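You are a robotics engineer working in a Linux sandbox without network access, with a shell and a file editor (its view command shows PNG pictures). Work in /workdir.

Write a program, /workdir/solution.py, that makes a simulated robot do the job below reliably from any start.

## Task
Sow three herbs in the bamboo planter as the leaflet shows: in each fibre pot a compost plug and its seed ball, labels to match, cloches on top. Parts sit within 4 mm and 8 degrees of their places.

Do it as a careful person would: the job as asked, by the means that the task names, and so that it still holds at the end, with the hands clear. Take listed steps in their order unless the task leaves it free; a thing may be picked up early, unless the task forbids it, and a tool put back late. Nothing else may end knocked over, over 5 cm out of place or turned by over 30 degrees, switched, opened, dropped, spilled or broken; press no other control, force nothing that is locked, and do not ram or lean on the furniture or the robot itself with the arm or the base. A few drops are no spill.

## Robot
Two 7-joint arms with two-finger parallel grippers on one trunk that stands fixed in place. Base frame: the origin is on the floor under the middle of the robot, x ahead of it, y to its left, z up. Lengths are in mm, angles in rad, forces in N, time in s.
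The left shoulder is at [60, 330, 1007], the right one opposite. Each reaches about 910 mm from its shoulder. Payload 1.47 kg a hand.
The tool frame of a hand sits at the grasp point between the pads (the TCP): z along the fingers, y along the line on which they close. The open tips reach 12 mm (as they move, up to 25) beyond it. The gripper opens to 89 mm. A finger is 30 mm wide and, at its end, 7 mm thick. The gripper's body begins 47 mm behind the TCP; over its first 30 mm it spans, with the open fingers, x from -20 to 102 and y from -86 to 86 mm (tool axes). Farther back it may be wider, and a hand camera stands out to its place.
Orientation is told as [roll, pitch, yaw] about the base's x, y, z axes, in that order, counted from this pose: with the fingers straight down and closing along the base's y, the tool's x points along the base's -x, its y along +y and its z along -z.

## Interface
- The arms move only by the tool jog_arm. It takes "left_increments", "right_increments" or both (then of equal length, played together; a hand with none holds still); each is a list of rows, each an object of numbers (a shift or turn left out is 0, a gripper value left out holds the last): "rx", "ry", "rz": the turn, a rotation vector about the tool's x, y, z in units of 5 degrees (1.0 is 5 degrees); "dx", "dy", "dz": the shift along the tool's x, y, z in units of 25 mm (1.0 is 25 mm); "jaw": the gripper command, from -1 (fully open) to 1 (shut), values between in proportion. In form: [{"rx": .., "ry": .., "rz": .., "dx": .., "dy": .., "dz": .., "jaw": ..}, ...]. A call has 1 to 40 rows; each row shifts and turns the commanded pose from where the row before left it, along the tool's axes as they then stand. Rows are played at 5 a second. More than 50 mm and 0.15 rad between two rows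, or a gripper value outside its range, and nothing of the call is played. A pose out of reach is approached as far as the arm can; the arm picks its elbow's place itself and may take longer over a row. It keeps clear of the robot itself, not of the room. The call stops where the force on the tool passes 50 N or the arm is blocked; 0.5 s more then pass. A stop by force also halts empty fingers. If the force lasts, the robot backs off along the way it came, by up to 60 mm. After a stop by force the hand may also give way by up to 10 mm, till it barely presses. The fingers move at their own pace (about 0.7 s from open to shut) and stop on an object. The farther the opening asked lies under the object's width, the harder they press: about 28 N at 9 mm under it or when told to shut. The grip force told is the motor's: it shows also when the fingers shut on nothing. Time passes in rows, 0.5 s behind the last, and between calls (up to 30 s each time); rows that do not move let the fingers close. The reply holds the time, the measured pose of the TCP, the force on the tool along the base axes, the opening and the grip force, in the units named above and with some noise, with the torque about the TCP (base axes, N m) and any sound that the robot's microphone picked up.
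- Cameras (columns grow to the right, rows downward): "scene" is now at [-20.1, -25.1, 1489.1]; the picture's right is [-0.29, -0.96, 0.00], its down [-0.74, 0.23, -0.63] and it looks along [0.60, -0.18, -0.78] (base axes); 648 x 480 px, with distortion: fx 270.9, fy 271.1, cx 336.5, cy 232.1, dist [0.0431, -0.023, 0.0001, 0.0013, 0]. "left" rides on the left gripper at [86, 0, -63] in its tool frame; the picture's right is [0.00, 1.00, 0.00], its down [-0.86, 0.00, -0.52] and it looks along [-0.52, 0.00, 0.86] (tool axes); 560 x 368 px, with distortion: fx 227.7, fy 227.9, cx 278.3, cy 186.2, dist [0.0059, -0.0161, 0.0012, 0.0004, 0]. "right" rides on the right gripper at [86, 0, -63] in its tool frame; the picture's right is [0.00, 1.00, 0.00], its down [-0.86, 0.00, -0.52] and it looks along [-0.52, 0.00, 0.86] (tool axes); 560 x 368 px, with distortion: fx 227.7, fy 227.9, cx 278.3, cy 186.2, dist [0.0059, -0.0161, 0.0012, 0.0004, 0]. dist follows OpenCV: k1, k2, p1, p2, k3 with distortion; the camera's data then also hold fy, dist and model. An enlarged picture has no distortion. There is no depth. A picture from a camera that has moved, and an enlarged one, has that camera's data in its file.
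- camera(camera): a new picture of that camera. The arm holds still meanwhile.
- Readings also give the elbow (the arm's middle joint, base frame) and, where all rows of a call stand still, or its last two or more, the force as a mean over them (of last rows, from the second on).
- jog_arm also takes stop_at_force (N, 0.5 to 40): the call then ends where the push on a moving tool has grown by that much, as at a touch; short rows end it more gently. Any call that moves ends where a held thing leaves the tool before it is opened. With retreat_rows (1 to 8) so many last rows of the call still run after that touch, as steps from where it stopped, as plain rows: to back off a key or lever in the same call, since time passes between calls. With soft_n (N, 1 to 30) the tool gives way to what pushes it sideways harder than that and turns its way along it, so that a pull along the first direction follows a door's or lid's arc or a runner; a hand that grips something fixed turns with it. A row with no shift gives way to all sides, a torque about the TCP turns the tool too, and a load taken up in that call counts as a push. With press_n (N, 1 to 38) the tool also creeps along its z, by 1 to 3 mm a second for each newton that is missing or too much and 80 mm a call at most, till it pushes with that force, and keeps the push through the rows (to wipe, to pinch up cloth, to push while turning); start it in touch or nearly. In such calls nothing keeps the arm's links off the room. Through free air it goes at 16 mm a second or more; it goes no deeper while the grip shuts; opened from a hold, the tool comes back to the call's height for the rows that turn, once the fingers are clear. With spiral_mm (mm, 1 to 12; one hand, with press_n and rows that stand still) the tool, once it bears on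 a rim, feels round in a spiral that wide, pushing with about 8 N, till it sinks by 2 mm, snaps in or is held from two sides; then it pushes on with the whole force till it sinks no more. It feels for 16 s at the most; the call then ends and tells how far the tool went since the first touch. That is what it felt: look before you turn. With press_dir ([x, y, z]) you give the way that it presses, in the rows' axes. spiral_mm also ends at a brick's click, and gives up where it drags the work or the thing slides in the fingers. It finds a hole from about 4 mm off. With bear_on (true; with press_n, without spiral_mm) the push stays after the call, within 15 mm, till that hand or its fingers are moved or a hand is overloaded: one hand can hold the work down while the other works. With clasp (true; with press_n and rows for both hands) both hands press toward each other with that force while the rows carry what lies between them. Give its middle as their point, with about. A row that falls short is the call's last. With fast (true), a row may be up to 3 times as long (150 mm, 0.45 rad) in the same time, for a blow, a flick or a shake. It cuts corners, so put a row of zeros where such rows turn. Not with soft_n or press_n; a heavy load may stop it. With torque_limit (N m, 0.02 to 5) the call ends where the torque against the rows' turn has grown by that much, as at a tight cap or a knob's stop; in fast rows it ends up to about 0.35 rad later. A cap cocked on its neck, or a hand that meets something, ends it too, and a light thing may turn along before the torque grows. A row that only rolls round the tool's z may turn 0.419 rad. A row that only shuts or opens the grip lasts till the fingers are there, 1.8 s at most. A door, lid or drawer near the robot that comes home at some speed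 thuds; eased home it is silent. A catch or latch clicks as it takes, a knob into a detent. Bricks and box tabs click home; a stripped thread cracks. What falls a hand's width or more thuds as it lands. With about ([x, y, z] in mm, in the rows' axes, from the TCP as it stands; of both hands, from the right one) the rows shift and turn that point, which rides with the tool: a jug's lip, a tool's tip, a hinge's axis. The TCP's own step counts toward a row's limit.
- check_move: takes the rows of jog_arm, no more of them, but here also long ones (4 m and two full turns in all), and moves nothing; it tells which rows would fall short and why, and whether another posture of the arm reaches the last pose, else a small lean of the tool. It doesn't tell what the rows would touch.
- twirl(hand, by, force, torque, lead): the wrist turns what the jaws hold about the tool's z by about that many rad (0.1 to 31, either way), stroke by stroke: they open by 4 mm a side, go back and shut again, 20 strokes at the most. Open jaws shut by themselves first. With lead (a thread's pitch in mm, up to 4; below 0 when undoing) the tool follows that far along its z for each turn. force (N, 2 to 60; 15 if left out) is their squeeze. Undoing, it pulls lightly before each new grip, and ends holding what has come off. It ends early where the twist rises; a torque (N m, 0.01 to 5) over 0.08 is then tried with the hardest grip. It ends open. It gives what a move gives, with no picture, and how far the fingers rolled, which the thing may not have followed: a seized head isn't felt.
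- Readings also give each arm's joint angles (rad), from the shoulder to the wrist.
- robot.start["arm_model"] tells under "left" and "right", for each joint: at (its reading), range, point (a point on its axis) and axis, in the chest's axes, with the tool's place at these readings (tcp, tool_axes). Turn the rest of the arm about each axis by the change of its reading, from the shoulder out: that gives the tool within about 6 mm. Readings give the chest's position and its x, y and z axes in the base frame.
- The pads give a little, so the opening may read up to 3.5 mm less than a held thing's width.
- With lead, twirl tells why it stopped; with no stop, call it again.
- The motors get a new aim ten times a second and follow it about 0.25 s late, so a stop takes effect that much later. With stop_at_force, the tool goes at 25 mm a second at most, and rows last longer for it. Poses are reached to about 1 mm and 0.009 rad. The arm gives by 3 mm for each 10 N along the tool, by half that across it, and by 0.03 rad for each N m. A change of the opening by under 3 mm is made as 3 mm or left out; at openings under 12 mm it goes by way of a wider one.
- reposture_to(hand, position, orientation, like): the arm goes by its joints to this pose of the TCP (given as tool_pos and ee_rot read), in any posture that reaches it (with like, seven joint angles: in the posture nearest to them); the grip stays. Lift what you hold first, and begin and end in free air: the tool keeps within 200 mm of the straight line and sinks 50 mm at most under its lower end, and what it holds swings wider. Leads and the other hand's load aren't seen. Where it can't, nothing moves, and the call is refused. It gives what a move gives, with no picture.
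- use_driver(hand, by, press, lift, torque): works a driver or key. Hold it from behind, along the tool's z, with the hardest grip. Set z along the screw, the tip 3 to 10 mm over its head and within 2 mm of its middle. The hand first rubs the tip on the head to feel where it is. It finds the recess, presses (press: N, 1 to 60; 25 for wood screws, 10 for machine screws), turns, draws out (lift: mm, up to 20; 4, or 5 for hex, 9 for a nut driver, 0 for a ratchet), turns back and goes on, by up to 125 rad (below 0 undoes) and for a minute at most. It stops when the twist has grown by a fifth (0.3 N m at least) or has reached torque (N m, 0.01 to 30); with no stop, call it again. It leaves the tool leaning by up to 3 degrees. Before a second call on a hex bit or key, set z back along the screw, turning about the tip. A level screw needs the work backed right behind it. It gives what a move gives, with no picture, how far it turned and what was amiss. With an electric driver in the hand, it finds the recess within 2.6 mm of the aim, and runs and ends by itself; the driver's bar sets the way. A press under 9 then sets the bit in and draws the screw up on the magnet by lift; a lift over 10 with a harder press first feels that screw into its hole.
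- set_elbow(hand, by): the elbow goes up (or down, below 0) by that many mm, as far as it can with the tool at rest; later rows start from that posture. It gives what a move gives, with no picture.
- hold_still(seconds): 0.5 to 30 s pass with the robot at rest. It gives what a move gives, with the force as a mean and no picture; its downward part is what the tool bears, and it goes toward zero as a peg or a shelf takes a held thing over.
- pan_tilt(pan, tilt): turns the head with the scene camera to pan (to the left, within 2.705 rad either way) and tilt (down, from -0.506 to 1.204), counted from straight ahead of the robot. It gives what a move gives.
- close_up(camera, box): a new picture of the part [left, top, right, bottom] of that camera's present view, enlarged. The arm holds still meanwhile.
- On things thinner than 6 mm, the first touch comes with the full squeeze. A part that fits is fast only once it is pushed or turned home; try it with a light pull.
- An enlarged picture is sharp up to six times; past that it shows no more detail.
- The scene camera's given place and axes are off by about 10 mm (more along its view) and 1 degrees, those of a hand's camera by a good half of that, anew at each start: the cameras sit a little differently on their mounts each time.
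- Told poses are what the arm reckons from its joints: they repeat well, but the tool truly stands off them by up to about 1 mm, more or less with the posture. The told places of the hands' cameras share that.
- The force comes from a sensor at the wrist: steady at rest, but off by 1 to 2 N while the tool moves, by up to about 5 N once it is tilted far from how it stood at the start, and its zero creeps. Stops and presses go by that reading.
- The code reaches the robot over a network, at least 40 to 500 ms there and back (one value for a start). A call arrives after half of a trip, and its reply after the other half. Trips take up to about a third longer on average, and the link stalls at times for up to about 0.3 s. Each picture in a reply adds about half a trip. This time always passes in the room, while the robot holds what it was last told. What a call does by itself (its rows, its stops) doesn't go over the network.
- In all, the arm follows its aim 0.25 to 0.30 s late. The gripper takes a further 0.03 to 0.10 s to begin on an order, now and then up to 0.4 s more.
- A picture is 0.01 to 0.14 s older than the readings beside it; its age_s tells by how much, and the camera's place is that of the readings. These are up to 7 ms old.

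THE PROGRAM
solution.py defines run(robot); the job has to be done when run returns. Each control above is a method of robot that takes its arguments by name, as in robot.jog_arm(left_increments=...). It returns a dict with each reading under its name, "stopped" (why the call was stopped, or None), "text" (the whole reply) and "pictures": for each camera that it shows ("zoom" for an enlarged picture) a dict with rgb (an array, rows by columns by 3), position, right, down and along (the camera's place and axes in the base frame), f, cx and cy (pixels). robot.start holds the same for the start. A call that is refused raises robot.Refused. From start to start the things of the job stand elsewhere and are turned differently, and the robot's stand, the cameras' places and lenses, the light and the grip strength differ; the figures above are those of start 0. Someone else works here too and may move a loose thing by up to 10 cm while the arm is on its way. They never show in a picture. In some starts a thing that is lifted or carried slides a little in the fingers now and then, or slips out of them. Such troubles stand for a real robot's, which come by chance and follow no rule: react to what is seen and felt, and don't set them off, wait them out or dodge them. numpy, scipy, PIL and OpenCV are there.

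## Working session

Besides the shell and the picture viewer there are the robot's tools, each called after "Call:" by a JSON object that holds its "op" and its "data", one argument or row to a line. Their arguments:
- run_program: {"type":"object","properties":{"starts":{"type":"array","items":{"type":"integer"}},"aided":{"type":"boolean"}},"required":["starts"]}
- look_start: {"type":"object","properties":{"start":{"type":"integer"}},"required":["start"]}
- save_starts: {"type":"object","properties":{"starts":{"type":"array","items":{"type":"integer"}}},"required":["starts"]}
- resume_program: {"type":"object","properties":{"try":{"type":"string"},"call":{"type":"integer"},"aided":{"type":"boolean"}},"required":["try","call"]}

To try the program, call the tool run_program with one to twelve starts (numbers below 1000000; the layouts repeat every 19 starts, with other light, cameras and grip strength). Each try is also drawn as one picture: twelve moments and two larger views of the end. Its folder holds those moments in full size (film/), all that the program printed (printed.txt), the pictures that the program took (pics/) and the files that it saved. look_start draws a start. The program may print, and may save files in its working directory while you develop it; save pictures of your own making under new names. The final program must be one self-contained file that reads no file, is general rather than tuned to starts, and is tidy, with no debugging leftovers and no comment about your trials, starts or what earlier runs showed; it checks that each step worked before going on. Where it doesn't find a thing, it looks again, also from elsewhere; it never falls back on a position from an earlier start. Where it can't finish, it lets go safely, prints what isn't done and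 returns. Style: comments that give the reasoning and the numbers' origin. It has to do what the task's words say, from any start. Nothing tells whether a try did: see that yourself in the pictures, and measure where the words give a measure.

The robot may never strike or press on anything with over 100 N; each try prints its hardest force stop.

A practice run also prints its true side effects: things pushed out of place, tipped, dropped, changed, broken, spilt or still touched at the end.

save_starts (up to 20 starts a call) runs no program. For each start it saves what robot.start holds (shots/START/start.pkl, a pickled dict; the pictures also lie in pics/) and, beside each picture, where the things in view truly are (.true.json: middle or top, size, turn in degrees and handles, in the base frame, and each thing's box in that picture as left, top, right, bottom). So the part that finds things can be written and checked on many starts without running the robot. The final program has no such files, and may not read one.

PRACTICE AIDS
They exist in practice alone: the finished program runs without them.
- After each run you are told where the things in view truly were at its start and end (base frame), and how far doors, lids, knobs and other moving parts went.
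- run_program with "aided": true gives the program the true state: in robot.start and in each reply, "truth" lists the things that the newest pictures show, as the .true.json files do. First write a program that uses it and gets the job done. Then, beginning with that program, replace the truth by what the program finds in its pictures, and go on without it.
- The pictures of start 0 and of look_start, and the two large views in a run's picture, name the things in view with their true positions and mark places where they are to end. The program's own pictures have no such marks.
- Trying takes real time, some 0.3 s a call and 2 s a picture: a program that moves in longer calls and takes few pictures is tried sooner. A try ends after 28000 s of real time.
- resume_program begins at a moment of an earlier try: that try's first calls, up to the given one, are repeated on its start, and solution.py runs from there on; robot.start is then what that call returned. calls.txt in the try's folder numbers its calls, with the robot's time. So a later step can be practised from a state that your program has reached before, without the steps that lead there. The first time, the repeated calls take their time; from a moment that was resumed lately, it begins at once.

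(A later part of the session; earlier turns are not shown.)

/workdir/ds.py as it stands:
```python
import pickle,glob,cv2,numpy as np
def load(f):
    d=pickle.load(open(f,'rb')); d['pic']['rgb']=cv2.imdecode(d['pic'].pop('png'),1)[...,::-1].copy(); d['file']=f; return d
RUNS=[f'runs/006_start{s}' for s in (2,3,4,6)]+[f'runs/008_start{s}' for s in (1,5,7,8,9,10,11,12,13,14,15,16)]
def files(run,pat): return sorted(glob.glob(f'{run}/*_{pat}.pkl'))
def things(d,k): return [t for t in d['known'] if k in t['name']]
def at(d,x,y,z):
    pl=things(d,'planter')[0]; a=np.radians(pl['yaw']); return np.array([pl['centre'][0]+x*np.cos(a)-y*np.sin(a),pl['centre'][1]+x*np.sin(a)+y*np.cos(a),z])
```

Call:
{"op": "run_program", "data": {
  "starts": [100,101,102,103,104,105,106,107,108,109,110,111]
}}

```text
start 100: the program ran to its end; ended at 508 s after 301 calls; force stops 0; side effects: none; picture: runs/060_start100/film.png
truly, at the start (base frame, mm): bamboo planter middle [661.0, -236.0, 757.0], turned -56.0 degrees; fibre pot middle [401.0, -163.0, 769.0], turned -74.0 degrees; compost plug middle [332.0, -100.0, 761.0], turned -69.0 degrees; red seed ball middle [523.0, -323.0, 761.0], turned -45.0 degrees; red basil label middle [626.0, -393.0, 794.0], turned -48.0 degrees; clear cloche middle [746.0, -492.0, 780.0], turned -47.0 degrees; fibre pot middle [492.0, -119.0, 769.0], turned -37.0 degrees; compost plug middle [376.0, -37.0, 761.0], turned -45.0 degrees; yellow seed ball middle [452.0, -252.0, 761.0], turned -45.0 degrees; yellow dill label middle [659.0, -430.0, 794.0], turned -48.0 degrees; clear cloche middle [855.0, -355.0, 780.0], turned -39.0 degrees; fibre pot middle [604.0, 12.0, 769.0], turned -55.0 degrees; compost plug middle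 [519.0, 75.0, 761.0], turned -23.0 degrees; blue seed ball middle [487.0, -287.0, 761.0], turned -45.0 degrees; blue parsley label middle [592.0, -356.0, 794.0], turned -48.0 degrees; clear cloche middle [837.0, -564.0, 780.0], turned -51.0 degrees
truly, at the end (base frame, mm): bamboo planter middle [661.0, -236.0, 757.0], turned -56.0 degrees; fibre pot middle [603.0, -168.0, 777.0], turned -74.0 degrees; compost plug middle [700.0, -315.0, 772.0], turned -76.0 degrees; red seed ball middle [603.0, -168.0, 791.0], turned -45.0 degrees; red basil label middle [650.0, -138.0, 794.0], turned -56.0 degrees; clear cloche middle [651.0, -240.0, 814.0], turned -48.0 degrees; fibre pot middle [701.0, -315.0, 777.0], turned -37.0 degrees; compost plug middle [603.0, -168.0, 772.0], turned -45.0 degrees; yellow seed ball middle [653.0, -242.0, 791.0], turned -45.0 degrees; yellow dill label middle [700.0, -210.0, 794.0], turned -56.0 degrees; clear cloche middle [603.0, -169.0, 814.0], turned -69.0 degrees; fibre pot middle [653.0, -242.0, 777.0], turned -55.0 degrees; compost plug middle [653.0, -242.0, 772.0], turned -22.0 degrees; blue seed ball middle [701.0, -315.0, 791.0], turned -45.0 degrees; blue parsley label middle [748.0, -284.0, 794.0], turned -56.0 degrees; clear cloche middle [701.0, -315.0, 814.0], turned -96.0 degrees
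Station 3: the blue label slipped out of the fingers.

start 101: the program ran to its end; ended at 607 s after 301 calls; force stops 0; side effects: none; picture: runs/060_start101/film.png
truly, at the start (base frame, mm): bamboo planter middle [642.0, -233.0, 757.0], turned -33.0 degrees; fibre pot middle [408.0, -159.0, 769.0], turned -52.0 degrees; compost plug middle [311.0, -74.0, 761.0], turned -54.0 degrees; red seed ball middle [523.0, -292.0, 761.0], turned -43.0 degrees; red basil label middle [611.0, -388.0, 794.0], turned -47.0 degrees; clear cloche middle [761.0, -519.0, 780.0], turned -35.0 degrees; fibre pot middle [469.0, -92.0, 769.0], turned -43.0 degrees; compost plug middle [375.0, -39.0, 761.0], turned -60.0 degrees; yellow seed ball middle [450.0, -224.0, 761.0], turned -43.0 degrees; yellow dill label middle [644.0, -425.0, 794.0], turned -47.0 degrees; clear cloche middle [900.0, -318.0, 780.0], turned -34.0 degrees; fibre pot middle [526.0, -19.0, 769.0], turned -56.0 degrees; compost plug middle [444.0, 28.0, 761.0], turned -14.0 degrees; blue seed ball middle [486.0, -258.0, 761.0], turned -43.0 degrees; blue parsley label middle [577.0, -351.0, 794.0], turned -47.0 degrees; clear cloche middle [893.0, -490.0, 780.0], turned -41.0 degrees
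truly, at the end (base frame, mm): bamboo planter middle [642.0, -233.0, 757.0], turned -33.0 degrees; fibre pot middle [635.0, -242.0, 777.0], turned -51.0 degrees; compost plug middle [562.0, -194.0, 772.0], turned -53.0 degrees; red seed ball middle [563.0, -195.0, 791.0], turned 2.0 degrees; red basil label middle [594.0, -145.0, 794.0], turned -33.0 degrees; clear cloche middle [636.0, -242.0, 814.0], turned -35.0 degrees; fibre pot middle [711.0, -290.0, 777.0], turned -74.0 degrees; compost plug middle [636.0, -242.0, 772.0], turned -61.0 degrees; yellow seed ball middle [637.0, -242.0, 791.0], turned -44.0 degrees; yellow dill label middle [667.0, -195.0, 794.0], turned -33.0 degrees; clear cloche middle [562.0, -195.0, 814.0], turned -49.0 degrees; fibre pot middle [563.0, -194.0, 777.0], turned -56.0 degrees; compost plug middle [710.0, -290.0, 772.0], turned -17.0 degrees; blue seed ball middle [711.0, -290.0, 791.0], turned -73.0 degrees; blue parsley label middle [742.0, -241.0, 794.0], turned -33.0 degrees; clear cloche middle [710.0, -290.0, 814.0], turned -56.0 degrees
Station 1: the red seed ball is not in its place.

start 102: the program ran to its end; ended at 466 s after 275 calls; force stops 0; side effects: none; picture: runs/060_start102/film.png
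truly, at the start (base frame, mm): bamboo planter middle [644.0, -226.0, 757.0], turned -54.0 degrees; fibre pot middle [411.0, -162.0, 769.0], turned -41.0 degrees; compost plug middle [332.0, -113.0, 761.0], turned -20.0 degrees; red seed ball middle [539.0, -293.0, 761.0], turned -43.0 degrees; red basil label middle [605.0, -399.0, 794.0], turned -46.0 degrees; clear cloche middle [742.0, -472.0, 780.0], turned -35.0 degrees; fibre pot middle [481.0, -109.0, 769.0], turned -42.0 degrees; compost plug middle [381.0, -53.0, 761.0], turned -30.0 degrees; yellow seed ball middle [466.0, -225.0, 761.0], turned -43.0 degrees; yellow dill label middle [640.0, -434.0, 794.0], turned -46.0 degrees; clear cloche middle [827.0, -337.0, 780.0], turned -58.0 degrees; fibre pot middle [604.0, 24.0, 769.0], turned -69.0 degrees; compost plug middle [452.0, 44.0, 761.0], turned -31.0 degrees; blue seed ball middle [503.0, -259.0, 761.0], turned -43.0 degrees; blue parsley label middle [570.0, -363.0, 794.0], turned -46.0 degrees; clear cloche middle [863.0, -513.0, 780.0], turned -23.0 degrees
truly, at the end (base frame, mm): bamboo planter middle [644.0, -226.0, 757.0], turned -54.0 degrees; fibre pot middle [635.0, -232.0, 777.0], turned -42.0 degrees; compost plug middle [635.0, -233.0, 772.0], turned -17.0 degrees; red seed ball middle [583.0, -163.0, 791.0], turned -74.0 degrees; red basil label middle [630.0, -128.0, 794.0], turned -54.0 degrees; clear cloche middle [634.0, -232.0, 814.0], turned -50.0 degrees; fibre pot middle [686.0, -304.0, 777.0], turned -87.0 degrees; compost plug middle [687.0, -304.0, 772.0], turned -30.0 degrees; yellow seed ball middle [636.0, -232.0, 791.0], turned -43.0 degrees; yellow dill label middle [681.0, -200.0, 794.0], turned -54.0 degrees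; clear cloche middle [584.0, -161.0, 814.0], turned -103.0 degrees; fibre pot middle [583.0, -161.0, 777.0], turned -70.0 degrees; compost plug middle [583.0, -162.0, 772.0], turned -31.0 degrees; blue seed ball middle [687.0, -305.0, 791.0], turned -43.0 degrees; blue parsley label middle [733.0, -271.0, 794.0], turned -54.0 degrees; clear cloche middle [687.0, -303.0, 814.0], turned -52.0 degrees

start 103: the program ran to its end; ended at 677 s after 338 calls; force stops 0; side effects: none; picture: runs/060_start103/film.png
truly, at the start (base frame, mm): bamboo planter middle [659.0, -216.0, 757.0], turned -43.0 degrees; fibre pot middle [388.0, -172.0, 769.0], turned -46.0 degrees; compost plug middle [347.0, -93.0, 761.0], turned -31.0 degrees; red seed ball middle [552.0, -273.0, 761.0], turned -42.0 degrees; red basil label middle [654.0, -378.0, 794.0], turned -42.0 degrees; clear cloche middle [751.0, -473.0, 780.0], turned -46.0 degrees; fibre pot middle [492.0, -104.0, 769.0], turned -38.0 degrees; compost plug middle [401.0, -52.0, 761.0], turned -40.0 degrees; yellow seed ball middle [478.0, -207.0, 761.0], turned -42.0 degrees; yellow dill label middle [691.0, -411.0, 794.0], turned -42.0 degrees; clear cloche middle [883.0, -345.0, 780.0], turned -69.0 degrees; fibre pot middle [539.0, -25.0, 769.0], turned -60.0 degrees; compost plug middle [466.0, 55.0, 761.0], turned -60.0 degrees; blue seed ball middle [515.0, -240.0, 761.0], turned -42.0 degrees; blue parsley label middle [617.0, -345.0, 794.0], turned -42.0 degrees; clear cloche middle [849.0, -521.0, 780.0], turned -31.0 degrees
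truly, at the end (base frame, mm): bamboo planter middle [659.0, -216.0, 757.0], turned -43.0 degrees; fibre pot middle [589.0, -165.0, 777.0], turned -47.0 degrees; compost plug middle [652.0, -224.0, 772.0], turned -29.0 degrees; red seed ball middle [588.0, -164.0, 791.0], turned -71.0 degrees; red basil label middle [627.0, -123.0, 794.0], turned -43.0 degrees; clear cloche middle [651.0, -224.0, 814.0], turned -46.0 degrees; fibre pot middle [716.0, -285.0, 777.0], turned -24.0 degrees; compost plug middle [715.0, -285.0, 772.0], turned -88.0 degrees; yellow seed ball middle [651.0, -224.0, 791.0], turned -42.0 degrees; yellow dill label middle [691.0, -183.0, 794.0], turned -43.0 degrees; clear cloche middle [586.0, -163.0, 814.0], turned -99.0 degrees; fibre pot middle [651.0, -224.0, 777.0], turned -60.0 degrees; compost plug middle [589.0, -163.0, 772.0], turned 149.0 degrees; blue seed ball middle [715.0, -285.0, 791.0], turned -87.0 degrees; blue parsley label middle [755.0, -243.0, 794.0], turned -43.0 degrees; clear cloche middle [715.0, -284.0, 814.0], turned -61.0 degrees
Station 1: the compost plug slipped out of the fingers.

start 104: the program ran to its end; ended at 501 s after 284 calls; force stops 0; side effects: none; picture: runs/060_start104/film.png
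truly, at the start (base frame, mm): bamboo planter middle [664.0, -217.0, 757.0], turned -67.0 degrees; fibre pot middle [385.0, -145.0, 769.0], turned -38.0 degrees; compost plug middle [327.0, -76.0, 761.0], turned -36.0 degrees; red seed ball middle [525.0, -286.0, 761.0], turned -47.0 degrees; red basil label middle [604.0, -395.0, 794.0], turned -45.0 degrees; clear cloche middle [733.0, -472.0, 780.0], turned -45.0 degrees; fibre pot middle [498.0, -103.0, 769.0], turned -45.0 degrees; compost plug middle [382.0, -27.0, 761.0], turned -54.0 degrees; yellow seed ball middle [457.0, -213.0, 761.0], turned -47.0 degrees; yellow dill label middle [639.0, -430.0, 794.0], turned -45.0 degrees; clear cloche middle [829.0, -396.0, 780.0], turned -47.0 degrees; fibre pot middle [605.0, 23.0, 769.0], turned -51.0 degrees; compost plug middle [432.0, 36.0, 761.0], turned -54.0 degrees; blue seed ball middle [491.0, -249.0, 761.0], turned -47.0 degrees; blue parsley label middle [569.0, -359.0, 794.0], turned -45.0 degrees; clear cloche middle [817.0, -536.0, 780.0], turned -37.0 degrees
truly, at the end (base frame, mm): bamboo planter middle [664.0, -217.0, 757.0], turned -67.0 degrees; fibre pot middle [619.0, -141.0, 777.0], turned -39.0 degrees; compost plug middle [619.0, -141.0, 772.0], turned -38.0 degrees; red seed ball middle [619.0, -141.0, 791.0], turned -17.0 degrees; red basil label middle [671.0, -119.0, 794.0], turned -67.0 degrees; clear cloche middle [654.0, -221.0, 814.0], turned -45.0 degrees; fibre pot middle [689.0, -301.0, 777.0], turned -45.0 degrees; compost plug middle [690.0, -302.0, 772.0], turned -23.0 degrees; yellow seed ball middle [655.0, -222.0, 791.0], turned -47.0 degrees; yellow dill label middle [706.0, -200.0, 794.0], turned -67.0 degrees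; clear cloche middle [619.0, -140.0, 814.0], turned -77.0 degrees; fibre pot middle [654.0, -222.0, 777.0], turned -50.0 degrees; compost plug middle [654.0, -221.0, 772.0], turned -52.0 degrees; blue seed ball middle [689.0, -302.0, 791.0], turned -47.0 degrees; blue parsley label middle [742.0, -280.0, 794.0], turned -67.0 degrees; clear cloche middle [690.0, -303.0, 814.0], turned -67.0 degrees

start 105: the program ran to its end; ended at 490 s after 283 calls; force stops 0; side effects: none; picture: runs/060_start105/film.png
truly, at the start (base frame, mm): bamboo planter middle [670.0, -227.0, 757.0], turned -50.0 degrees; fibre pot middle [415.0, -174.0, 769.0], turned -55.0 degrees; compost plug middle [300.0, -90.0, 761.0], turned -59.0 degrees; red seed ball middle [547.0, -307.0, 761.0], turned -44.0 degrees; red basil label middle [637.0, -409.0, 794.0], turned -53.0 degrees; clear cloche middle [759.0, -525.0, 780.0], turned -56.0 degrees; fibre pot middle [489.0, -102.0, 769.0], turned -54.0 degrees; compost plug middle [372.0, -40.0, 761.0], turned -29.0 degrees; yellow seed ball middle [475.0, -237.0, 761.0], turned -44.0 degrees; yellow dill label middle [667.0, -449.0, 794.0], turned -53.0 degrees; clear cloche middle [848.0, -341.0, 780.0], turned -53.0 degrees; fibre pot middle [556.0, -9.0, 769.0], turned -28.0 degrees; compost plug middle [461.0, 73.0, 761.0], turned -20.0 degrees; blue seed ball middle [511.0, -272.0, 761.0], turned -44.0 degrees; blue parsley label middle [607.0, -369.0, 794.0], turned -53.0 degrees; clear cloche middle [872.0, -472.0, 780.0], turned -40.0 degrees
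truly, at the end (base frame, mm): bamboo planter middle [670.0, -227.0, 757.0], turned -50.0 degrees; fibre pot middle [605.0, -169.0, 777.0], turned -56.0 degrees; compost plug middle [605.0, -167.0, 772.0], turned -61.0 degrees; red seed ball middle [605.0, -168.0, 791.0], turned -13.0 degrees; red basil label middle [650.0, -130.0, 794.0], turned -50.0 degrees; clear cloche middle [662.0, -235.0, 814.0], turned -56.0 degrees; fibre pot middle [720.0, -302.0, 777.0], turned -57.0 degrees; compost plug middle [720.0, -301.0, 772.0], turned -31.0 degrees; yellow seed ball middle [662.0, -234.0, 791.0], turned -44.0 degrees; yellow dill label middle [707.0, -196.0, 794.0], turned -50.0 degrees; clear cloche middle [605.0, -166.0, 814.0], turned -57.0 degrees; fibre pot middle [662.0, -235.0, 777.0], turned -29.0 degrees; compost plug middle [662.0, -235.0, 772.0], turned -22.0 degrees; blue seed ball middle [719.0, -302.0, 791.0], turned -43.0 degrees; blue parsley label middle [764.0, -264.0, 794.0], turned -50.0 degrees; clear cloche middle [720.0, -302.0, 814.0], turned -56.0 degrees
Station 1: the cloche is not where it was.

start 106: the program ran to its end; ended at 468 s after 268 calls; force stops 0; side effects: none; picture: runs/060_start106/film.png
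truly, at the start (base frame, mm): bamboo planter middle [650.0, -212.0, 757.0], turned -49.0 degrees; fibre pot middle [417.0, -152.0, 769.0], turned -44.0 degrees; compost plug middle [360.0, 12.0, 761.0], turned -50.0 degrees; red seed ball middle [550.0, -283.0, 761.0], turned -49.0 degrees; red basil label middle [614.0, -384.0, 794.0], turned -45.0 degrees; clear cloche middle [742.0, -451.0, 780.0], turned -40.0 degrees; fibre pot middle [482.0, -105.0, 769.0], turned -45.0 degrees; compost plug middle [384.0, -65.0, 761.0], turned -51.0 degrees; yellow seed ball middle [484.0, -207.0, 761.0], turned -49.0 degrees; yellow dill label middle [649.0, -419.0, 794.0], turned -45.0 degrees; clear cloche middle [833.0, -375.0, 780.0], turned -32.0 degrees; fibre pot middle [543.0, -30.0, 769.0], turned -50.0 degrees; compost plug middle [451.0, 71.0, 761.0], turned -30.0 degrees; blue seed ball middle [517.0, -245.0, 761.0], turned -49.0 degrees; blue parsley label middle [578.0, -349.0, 794.0], turned -45.0 degrees; clear cloche middle [887.0, -526.0, 780.0], turned -57.0 degrees
truly, at the end (base frame, mm): bamboo planter middle [650.0, -212.0, 757.0], turned -49.0 degrees; fibre pot middle [585.0, -153.0, 777.0], turned -44.0 degrees; compost plug middle [585.0, -152.0, 772.0], turned -52.0 degrees; red seed ball middle [585.0, -153.0, 791.0], turned -64.0 degrees; red basil label middle [628.0, -114.0, 794.0], turned -49.0 degrees; clear cloche middle [643.0, -219.0, 814.0], turned -39.0 degrees; fibre pot middle [700.0, -285.0, 777.0], turned -90.0 degrees; compost plug middle [700.0, -287.0, 772.0], turned -53.0 degrees; yellow seed ball middle [643.0, -220.0, 791.0], turned -49.0 degrees; yellow dill label middle [683.0, -182.0, 794.0], turned -49.0 degrees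; clear cloche middle [585.0, -153.0, 814.0], turned -47.0 degrees; fibre pot middle [643.0, -219.0, 777.0], turned -51.0 degrees; compost plug middle [643.0, -220.0, 772.0], turned -30.0 degrees; blue seed ball middle [700.0, -286.0, 791.0], turned -49.0 degrees; blue parsley label middle [743.0, -249.0, 794.0], turned -49.0 degrees; clear cloche middle [700.0, -286.0, 814.0], turned -71.0 degrees

start 107: the program ran to its end; ended at 456 s after 266 calls; force stops 0; side effects: none; picture: runs/060_start107/film.png
truly, at the start (base frame, mm): bamboo planter middle [644.0, -249.0, 757.0], turned -41.0 degrees; fibre pot middle [400.0, -137.0, 769.0], turned -49.0 degrees; compost plug middle [295.0, -88.0, 761.0], turned -31.0 degrees; red seed ball middle [525.0, -323.0, 761.0], turned -48.0 degrees; red basil label middle [632.0, -412.0, 794.0], turned -34.0 degrees; clear cloche middle [739.0, -503.0, 780.0], turned -41.0 degrees; fibre pot middle [482.0, -105.0, 769.0], turned -45.0 degrees; compost plug middle [360.0, -45.0, 761.0], turned -33.0 degrees; yellow seed ball middle [459.0, -248.0, 761.0], turned -48.0 degrees; yellow dill label middle [674.0, -440.0, 794.0], turned -34.0 degrees; clear cloche middle [831.0, -384.0, 780.0], turned -44.0 degrees; fibre pot middle [621.0, -14.0, 769.0], turned -32.0 degrees; compost plug middle [457.0, 19.0, 761.0], turned -32.0 degrees; blue seed ball middle [492.0, -285.0, 761.0], turned -48.0 degrees; blue parsley label middle [590.0, -385.0, 794.0], turned -34.0 degrees; clear cloche middle [836.0, -546.0, 780.0], turned -49.0 degrees
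truly, at the end (base frame, mm): bamboo planter middle [644.0, -249.0, 757.0], turned -41.0 degrees; fibre pot middle [570.0, -200.0, 777.0], turned -49.0 degrees; compost plug middle [570.0, -199.0, 772.0], turned -28.0 degrees; red seed ball middle [570.0, -200.0, 791.0], turned -79.0 degrees; red basil label middle [608.0, -157.0, 794.0], turned -40.0 degrees; clear cloche middle [636.0, -256.0, 814.0], turned -41.0 degrees; fibre pot middle [704.0, -315.0, 777.0], turned -60.0 degrees; compost plug middle [637.0, -257.0, 772.0], turned -29.0 degrees; yellow seed ball middle [637.0, -256.0, 791.0], turned -48.0 degrees; yellow dill label middle [674.0, -215.0, 794.0], turned -41.0 degrees; clear cloche middle [569.0, -199.0, 814.0], turned -58.0 degrees; fibre pot middle [636.0, -257.0, 777.0], turned -17.0 degrees; compost plug middle [704.0, -315.0, 772.0], turned -29.0 degrees; blue seed ball middle [705.0, -315.0, 791.0], turned -49.0 degrees; blue parsley label middle [741.0, -271.0, 794.0], turned -41.0 degrees; clear cloche middle [703.0, -315.0, 814.0], turned -63.0 degrees

start 108: the program ran to its end; ended at 458 s after 275 calls; force stops 0; side effects: none; picture: runs/060_start108/film.png
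truly, at the start (base frame, mm): bamboo planter middle [691.0, -211.0, 757.0], turned -46.0 degrees; fibre pot middle [396.0, -176.0, 769.0], turned -44.0 degrees; compost plug middle [342.0, -106.0, 761.0], turned -73.0 degrees; red seed ball middle [553.0, -280.0, 761.0], turned -45.0 degrees; red basil label middle [653.0, -349.0, 794.0], turned -29.0 degrees; clear cloche middle [734.0, -481.0, 780.0], turned -36.0 degrees; fibre pot middle [476.0, -104.0, 769.0], turned -55.0 degrees; compost plug middle [392.0, -47.0, 761.0], turned -49.0 degrees; yellow seed ball middle [482.0, -210.0, 761.0], turned -45.0 degrees; yellow dill label middle [697.0, -373.0, 794.0], turned -29.0 degrees; clear cloche middle [813.0, -389.0, 780.0], turned -62.0 degrees; fibre pot middle [539.0, -27.0, 769.0], turned -69.0 degrees; compost plug middle [415.0, 36.0, 761.0], turned -33.0 degrees; blue seed ball middle [518.0, -245.0, 761.0], turned -45.0 degrees; blue parsley label middle [609.0, -325.0, 794.0], turned -29.0 degrees; clear cloche middle [908.0, -480.0, 780.0], turned -59.0 degrees
truly, at the end (base frame, mm): bamboo planter middle [691.0, -211.0, 757.0], turned -46.0 degrees; fibre pot middle [623.0, -156.0, 777.0], turned -43.0 degrees; compost plug middle [683.0, -218.0, 772.0], turned -72.0 degrees; red seed ball middle [622.0, -155.0, 791.0], turned -14.0 degrees; red basil label middle [663.0, -117.0, 794.0], turned -46.0 degrees; clear cloche middle [682.0, -218.0, 814.0], turned -35.0 degrees; fibre pot middle [744.0, -282.0, 777.0], turned -56.0 degrees; compost plug middle [743.0, -282.0, 772.0], turned -51.0 degrees; yellow seed ball middle [683.0, -219.0, 791.0], turned -44.0 degrees; yellow dill label middle [724.0, -180.0, 794.0], turned -46.0 degrees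; clear cloche middle [622.0, -154.0, 814.0], turned -77.0 degrees; fibre pot middle [683.0, -219.0, 777.0], turned -69.0 degrees; compost plug middle [623.0, -156.0, 772.0], turned -28.0 degrees; blue seed ball middle [745.0, -282.0, 791.0], turned -29.0 degrees; blue parsley label middle [784.0, -244.0, 794.0], turned -46.0 degrees; clear cloche middle [745.0, -282.0, 814.0], turned -89.0 degrees

start 109: the program ran to its end; ended at 498 s after 273 calls; force stops 0; side effects: none; picture: runs/060_start109/film.png
truly, at the start (base frame, mm): bamboo planter middle [674.0, -219.0, 757.0], turned -29.0 degrees; fibre pot middle [417.0, -172.0, 769.0], turned -26.0 degrees; compost plug middle [321.0, -36.0, 761.0], turned -45.0 degrees; red seed ball middle [542.0, -309.0, 761.0], turned -39.0 degrees; red basil label middle [651.0, -395.0, 794.0], turned -42.0 degrees; clear cloche middle [748.0, -528.0, 780.0], turned -47.0 degrees; fibre pot middle [475.0, -86.0, 769.0], turned -42.0 degrees; compost plug middle [398.0, -57.0, 761.0], turned -59.0 degrees; yellow seed ball middle [464.0, -246.0, 761.0], turned -39.0 degrees; yellow dill label middle [688.0, -428.0, 794.0], turned -42.0 degrees; clear cloche middle [876.0, -348.0, 780.0], turned -37.0 degrees; fibre pot middle [580.0, -15.0, 769.0], turned -23.0 degrees; compost plug middle [440.0, 43.0, 761.0], turned -62.0 degrees; blue seed ball middle [503.0, -278.0, 761.0], turned -39.0 degrees; blue parsley label middle [614.0, -361.0, 794.0], turned -42.0 degrees; clear cloche middle [889.0, -485.0, 780.0], turned -30.0 degrees
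truly, at the end (base frame, mm): bamboo planter middle [674.0, -219.0, 757.0], turned -29.0 degrees; fibre pot middle [591.0, -186.0, 777.0], turned -26.0 degrees; compost plug middle [591.0, -185.0, 772.0], turned -45.0 degrees; red seed ball middle [593.0, -186.0, 791.0], turned -69.0 degrees; red basil label middle [619.0, -136.0, 794.0], turned -29.0 degrees; clear cloche middle [669.0, -229.0, 814.0], turned -47.0 degrees; fibre pot middle [669.0, -227.0, 777.0], turned -43.0 degrees; compost plug middle [747.0, -272.0, 772.0], turned -59.0 degrees; yellow seed ball middle [669.0, -229.0, 791.0], turned -39.0 degrees; yellow dill label middle [696.0, -179.0, 794.0], turned -29.0 degrees; clear cloche middle [591.0, -184.0, 814.0], turned -67.0 degrees; fibre pot middle [747.0, -272.0, 777.0], turned -23.0 degrees; compost plug middle [670.0, -228.0, 772.0], turned -63.0 degrees; blue seed ball middle [747.0, -272.0, 791.0], turned -39.0 degrees; blue parsley label middle [773.0, -222.0, 794.0], turned -29.0 degrees; clear cloche middle [746.0, -272.0, 814.0], turned -30.0 degrees

start 110: the program ran to its end; ended at 620 s after 295 calls; force stops 0; side effects: none; picture: runs/060_start110/film.png
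truly, at the start (base frame, mm): bamboo planter middle [666.0, -225.0, 757.0], turned -50.0 degrees; fibre pot middle [402.0, -151.0, 769.0], turned -19.0 degrees; compost plug middle [323.0, -93.0, 761.0], turned -37.0 degrees; red seed ball middle [532.0, -315.0, 761.0], turned -42.0 degrees; red basil label middle [647.0, -368.0, 794.0], turned -47.0 degrees; clear cloche middle [760.0, -516.0, 780.0], turned -30.0 degrees; fibre pot middle [485.0, -105.0, 769.0], turned -43.0 degrees; compost plug middle [398.0, -39.0, 761.0], turned -51.0 degrees; yellow seed ball middle [458.0, -249.0, 761.0], turned -42.0 degrees; yellow dill label middle [681.0, -405.0, 794.0], turned -47.0 degrees; clear cloche middle [847.0, -342.0, 780.0], turned -54.0 degrees; fibre pot middle [536.0, -9.0, 769.0], turned -54.0 degrees; compost plug middle [504.0, 77.0, 761.0], turned -22.0 degrees; blue seed ball middle [495.0, -282.0, 761.0], turned -42.0 degrees; blue parsley label middle [613.0, -332.0, 794.0], turned -47.0 degrees; clear cloche middle [908.0, -457.0, 780.0], turned -56.0 degrees
truly, at the end (base frame, mm): bamboo planter middle [666.0, -225.0, 757.0], turned -50.0 degrees; fibre pot middle [600.0, -166.0, 777.0], turned -20.0 degrees; compost plug middle [601.0, -166.0, 772.0], turned -33.0 degrees; red seed ball middle [602.0, -164.0, 791.0], turned -42.0 degrees; red basil label middle [642.0, -129.0, 794.0], turned -50.0 degrees; clear cloche middle [657.0, -232.0, 814.0], turned -60.0 degrees; fibre pot middle [714.0, -299.0, 777.0], turned -59.0 degrees; compost plug middle [714.0, -299.0, 772.0], turned -53.0 degrees; yellow seed ball middle [658.0, -231.0, 791.0], turned -42.0 degrees; yellow dill label middle [700.0, -194.0, 794.0], turned -49.0 degrees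; clear cloche middle [600.0, -164.0, 814.0], turned -84.0 degrees; fibre pot middle [656.0, -231.0, 777.0], turned -56.0 degrees; compost plug middle [658.0, -232.0, 772.0], turned -29.0 degrees; blue seed ball middle [715.0, -299.0, 791.0], turned -44.0 degrees; blue parsley label middle [757.0, -262.0, 794.0], turned -50.0 degrees; clear cloche middle [715.0, -299.0, 814.0], turned -72.0 degrees
Station 2: the compost plug is not where it was.

start 111: the program ran to its end; ended at 454 s after 275 calls; force stops 0; side effects: none; picture: runs/060_start111/film.png
truly, at the start (base frame, mm): bamboo planter middle [649.0, -228.0, 757.0], turned -57.0 degrees; fibre pot middle [388.0, -159.0, 769.0], turned -48.0 degrees; compost plug middle [335.0, -97.0, 761.0], turned -51.0 degrees; red seed ball middle [543.0, -303.0, 761.0], turned -38.0 degrees; red basil label middle [638.0, -406.0, 794.0], turned -43.0 degrees; clear cloche middle [756.0, -507.0, 780.0], turned -54.0 degrees; fibre pot middle [482.0, -105.0, 769.0], turned -45.0 degrees; compost plug middle [418.0, -71.0, 761.0], turned -45.0 degrees; yellow seed ball middle [464.0, -241.0, 761.0], turned -38.0 degrees; yellow dill label middle [674.0, -440.0, 794.0], turned -43.0 degrees; clear cloche middle [792.0, -381.0, 780.0], turned -57.0 degrees; fibre pot middle [522.0, -14.0, 769.0], turned -43.0 degrees; compost plug middle [479.0, 56.0, 761.0], turned -32.0 degrees; blue seed ball middle [504.0, -272.0, 761.0], turned -38.0 degrees; blue parsley label middle [601.0, -373.0, 794.0], turned -43.0 degrees; clear cloche middle [857.0, -557.0, 780.0], turned -29.0 degrees
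truly, at the end (base frame, mm): bamboo planter middle [649.0, -228.0, 757.0], turned -57.0 degrees; fibre pot middle [592.0, -161.0, 777.0], turned -47.0 degrees; compost plug middle [593.0, -162.0, 772.0], turned -48.0 degrees; red seed ball middle [592.0, -161.0, 791.0], turned -23.0 degrees; red basil label middle [639.0, -129.0, 794.0], turned -57.0 degrees; clear cloche middle [641.0, -234.0, 814.0], turned -71.0 degrees; fibre pot middle [689.0, -308.0, 777.0], turned -45.0 degrees; compost plug middle [688.0, -310.0, 772.0], turned -45.0 degrees; yellow seed ball middle [640.0, -235.0, 791.0], turned -38.0 degrees; yellow dill label middle [686.0, -204.0, 794.0], turned -57.0 degrees; clear cloche middle [592.0, -161.0, 814.0], turned -87.0 degrees; fibre pot middle [641.0, -235.0, 777.0], turned -44.0 degrees; compost plug middle [641.0, -235.0, 772.0], turned -33.0 degrees; blue seed ball middle [688.0, -309.0, 791.0], turned -38.0 degrees; blue parsley label middle [737.0, -276.0, 794.0], turned -57.0 degrees; clear cloche middle [688.0, -309.0, 814.0], turned -59.0 degrees
```

```bash
cd /workdir; ls runs/060_start101 runs/060_start101/film; cat meas.py | head -40; cat runs/060_start101/printed.txt; ls runs/060_start101/pics | head -5
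```

```text
runs/060_start101:
calls.txt
film
film.png
pics
printed.txt
solution.py

runs/060_start101/film:
00_0s.png
01_27s.png
02_62s.png
03_95s.png
04_124s.png
05_158s.png
06_195s.png
07_245s.png
08_304s.png
09_398s.png
10_497s.png
11_607s.png
from ds import *
from base import project
def col(d,P,r=3):
    u,v=project(d['pic'],P).round().astype(int); return np.median(d['pic']['rgb'][max(v-r,0):v+r+1,max(u-r,0):u+r+1].reshape(-1,3),0)
def lc(c): return f"{c[0]:3.0f},{c[1]:3.0f},{c[2]:3.0f}"
print('run planter table | red yellow blue | knob plug | scene-med')
ims=[]
for r in RUNS:
    d=load(files(r,'cal0')[0]); o=[np.mean([col(d,at(d,x,30,774)) for x in(-100,-44,44,100)],0),col(d,at(d,-40,-85,740))]
    for i,k in enumerate(['red seed','yellow seed','blue seed']):
        d=load(files(r,f'ball{i}_pre_z')[0]); im=d['pic']['rgb']; u,v=project(d['pic'],things(d,k)[0]['centre']).astype(int); w=im[max(v-35,0):v+35,u-35:u+35].reshape(-1,3).astype(float); s=np.ptp(w,axis=1)/w.sum(1); o.append(np.median(w[s>np.percentile(s,92)],0))
    d=load(files(r,'survey_z')[0]); o.append(np.median(d['pic']['rgb'][200:400,200:450].reshape(-1,3),0))
    print(r[-2:],' | '.join(lc(c) for c in o))
    ims.append(cv2.resize(d['pic']['rgb'][...,::-1],None,fx=.7,fy=.7,interpolation=cv2.INTER_AREA))
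cv2.imwrite('m0.png',np.vstack([np.hstack(ims[i:i+4]) for i in range(0,16,4)]))
Station 1: the red seed ball is not in its place.
000_left.json
000_left.png
000_right.json
000_right.png
000_scene.json
```

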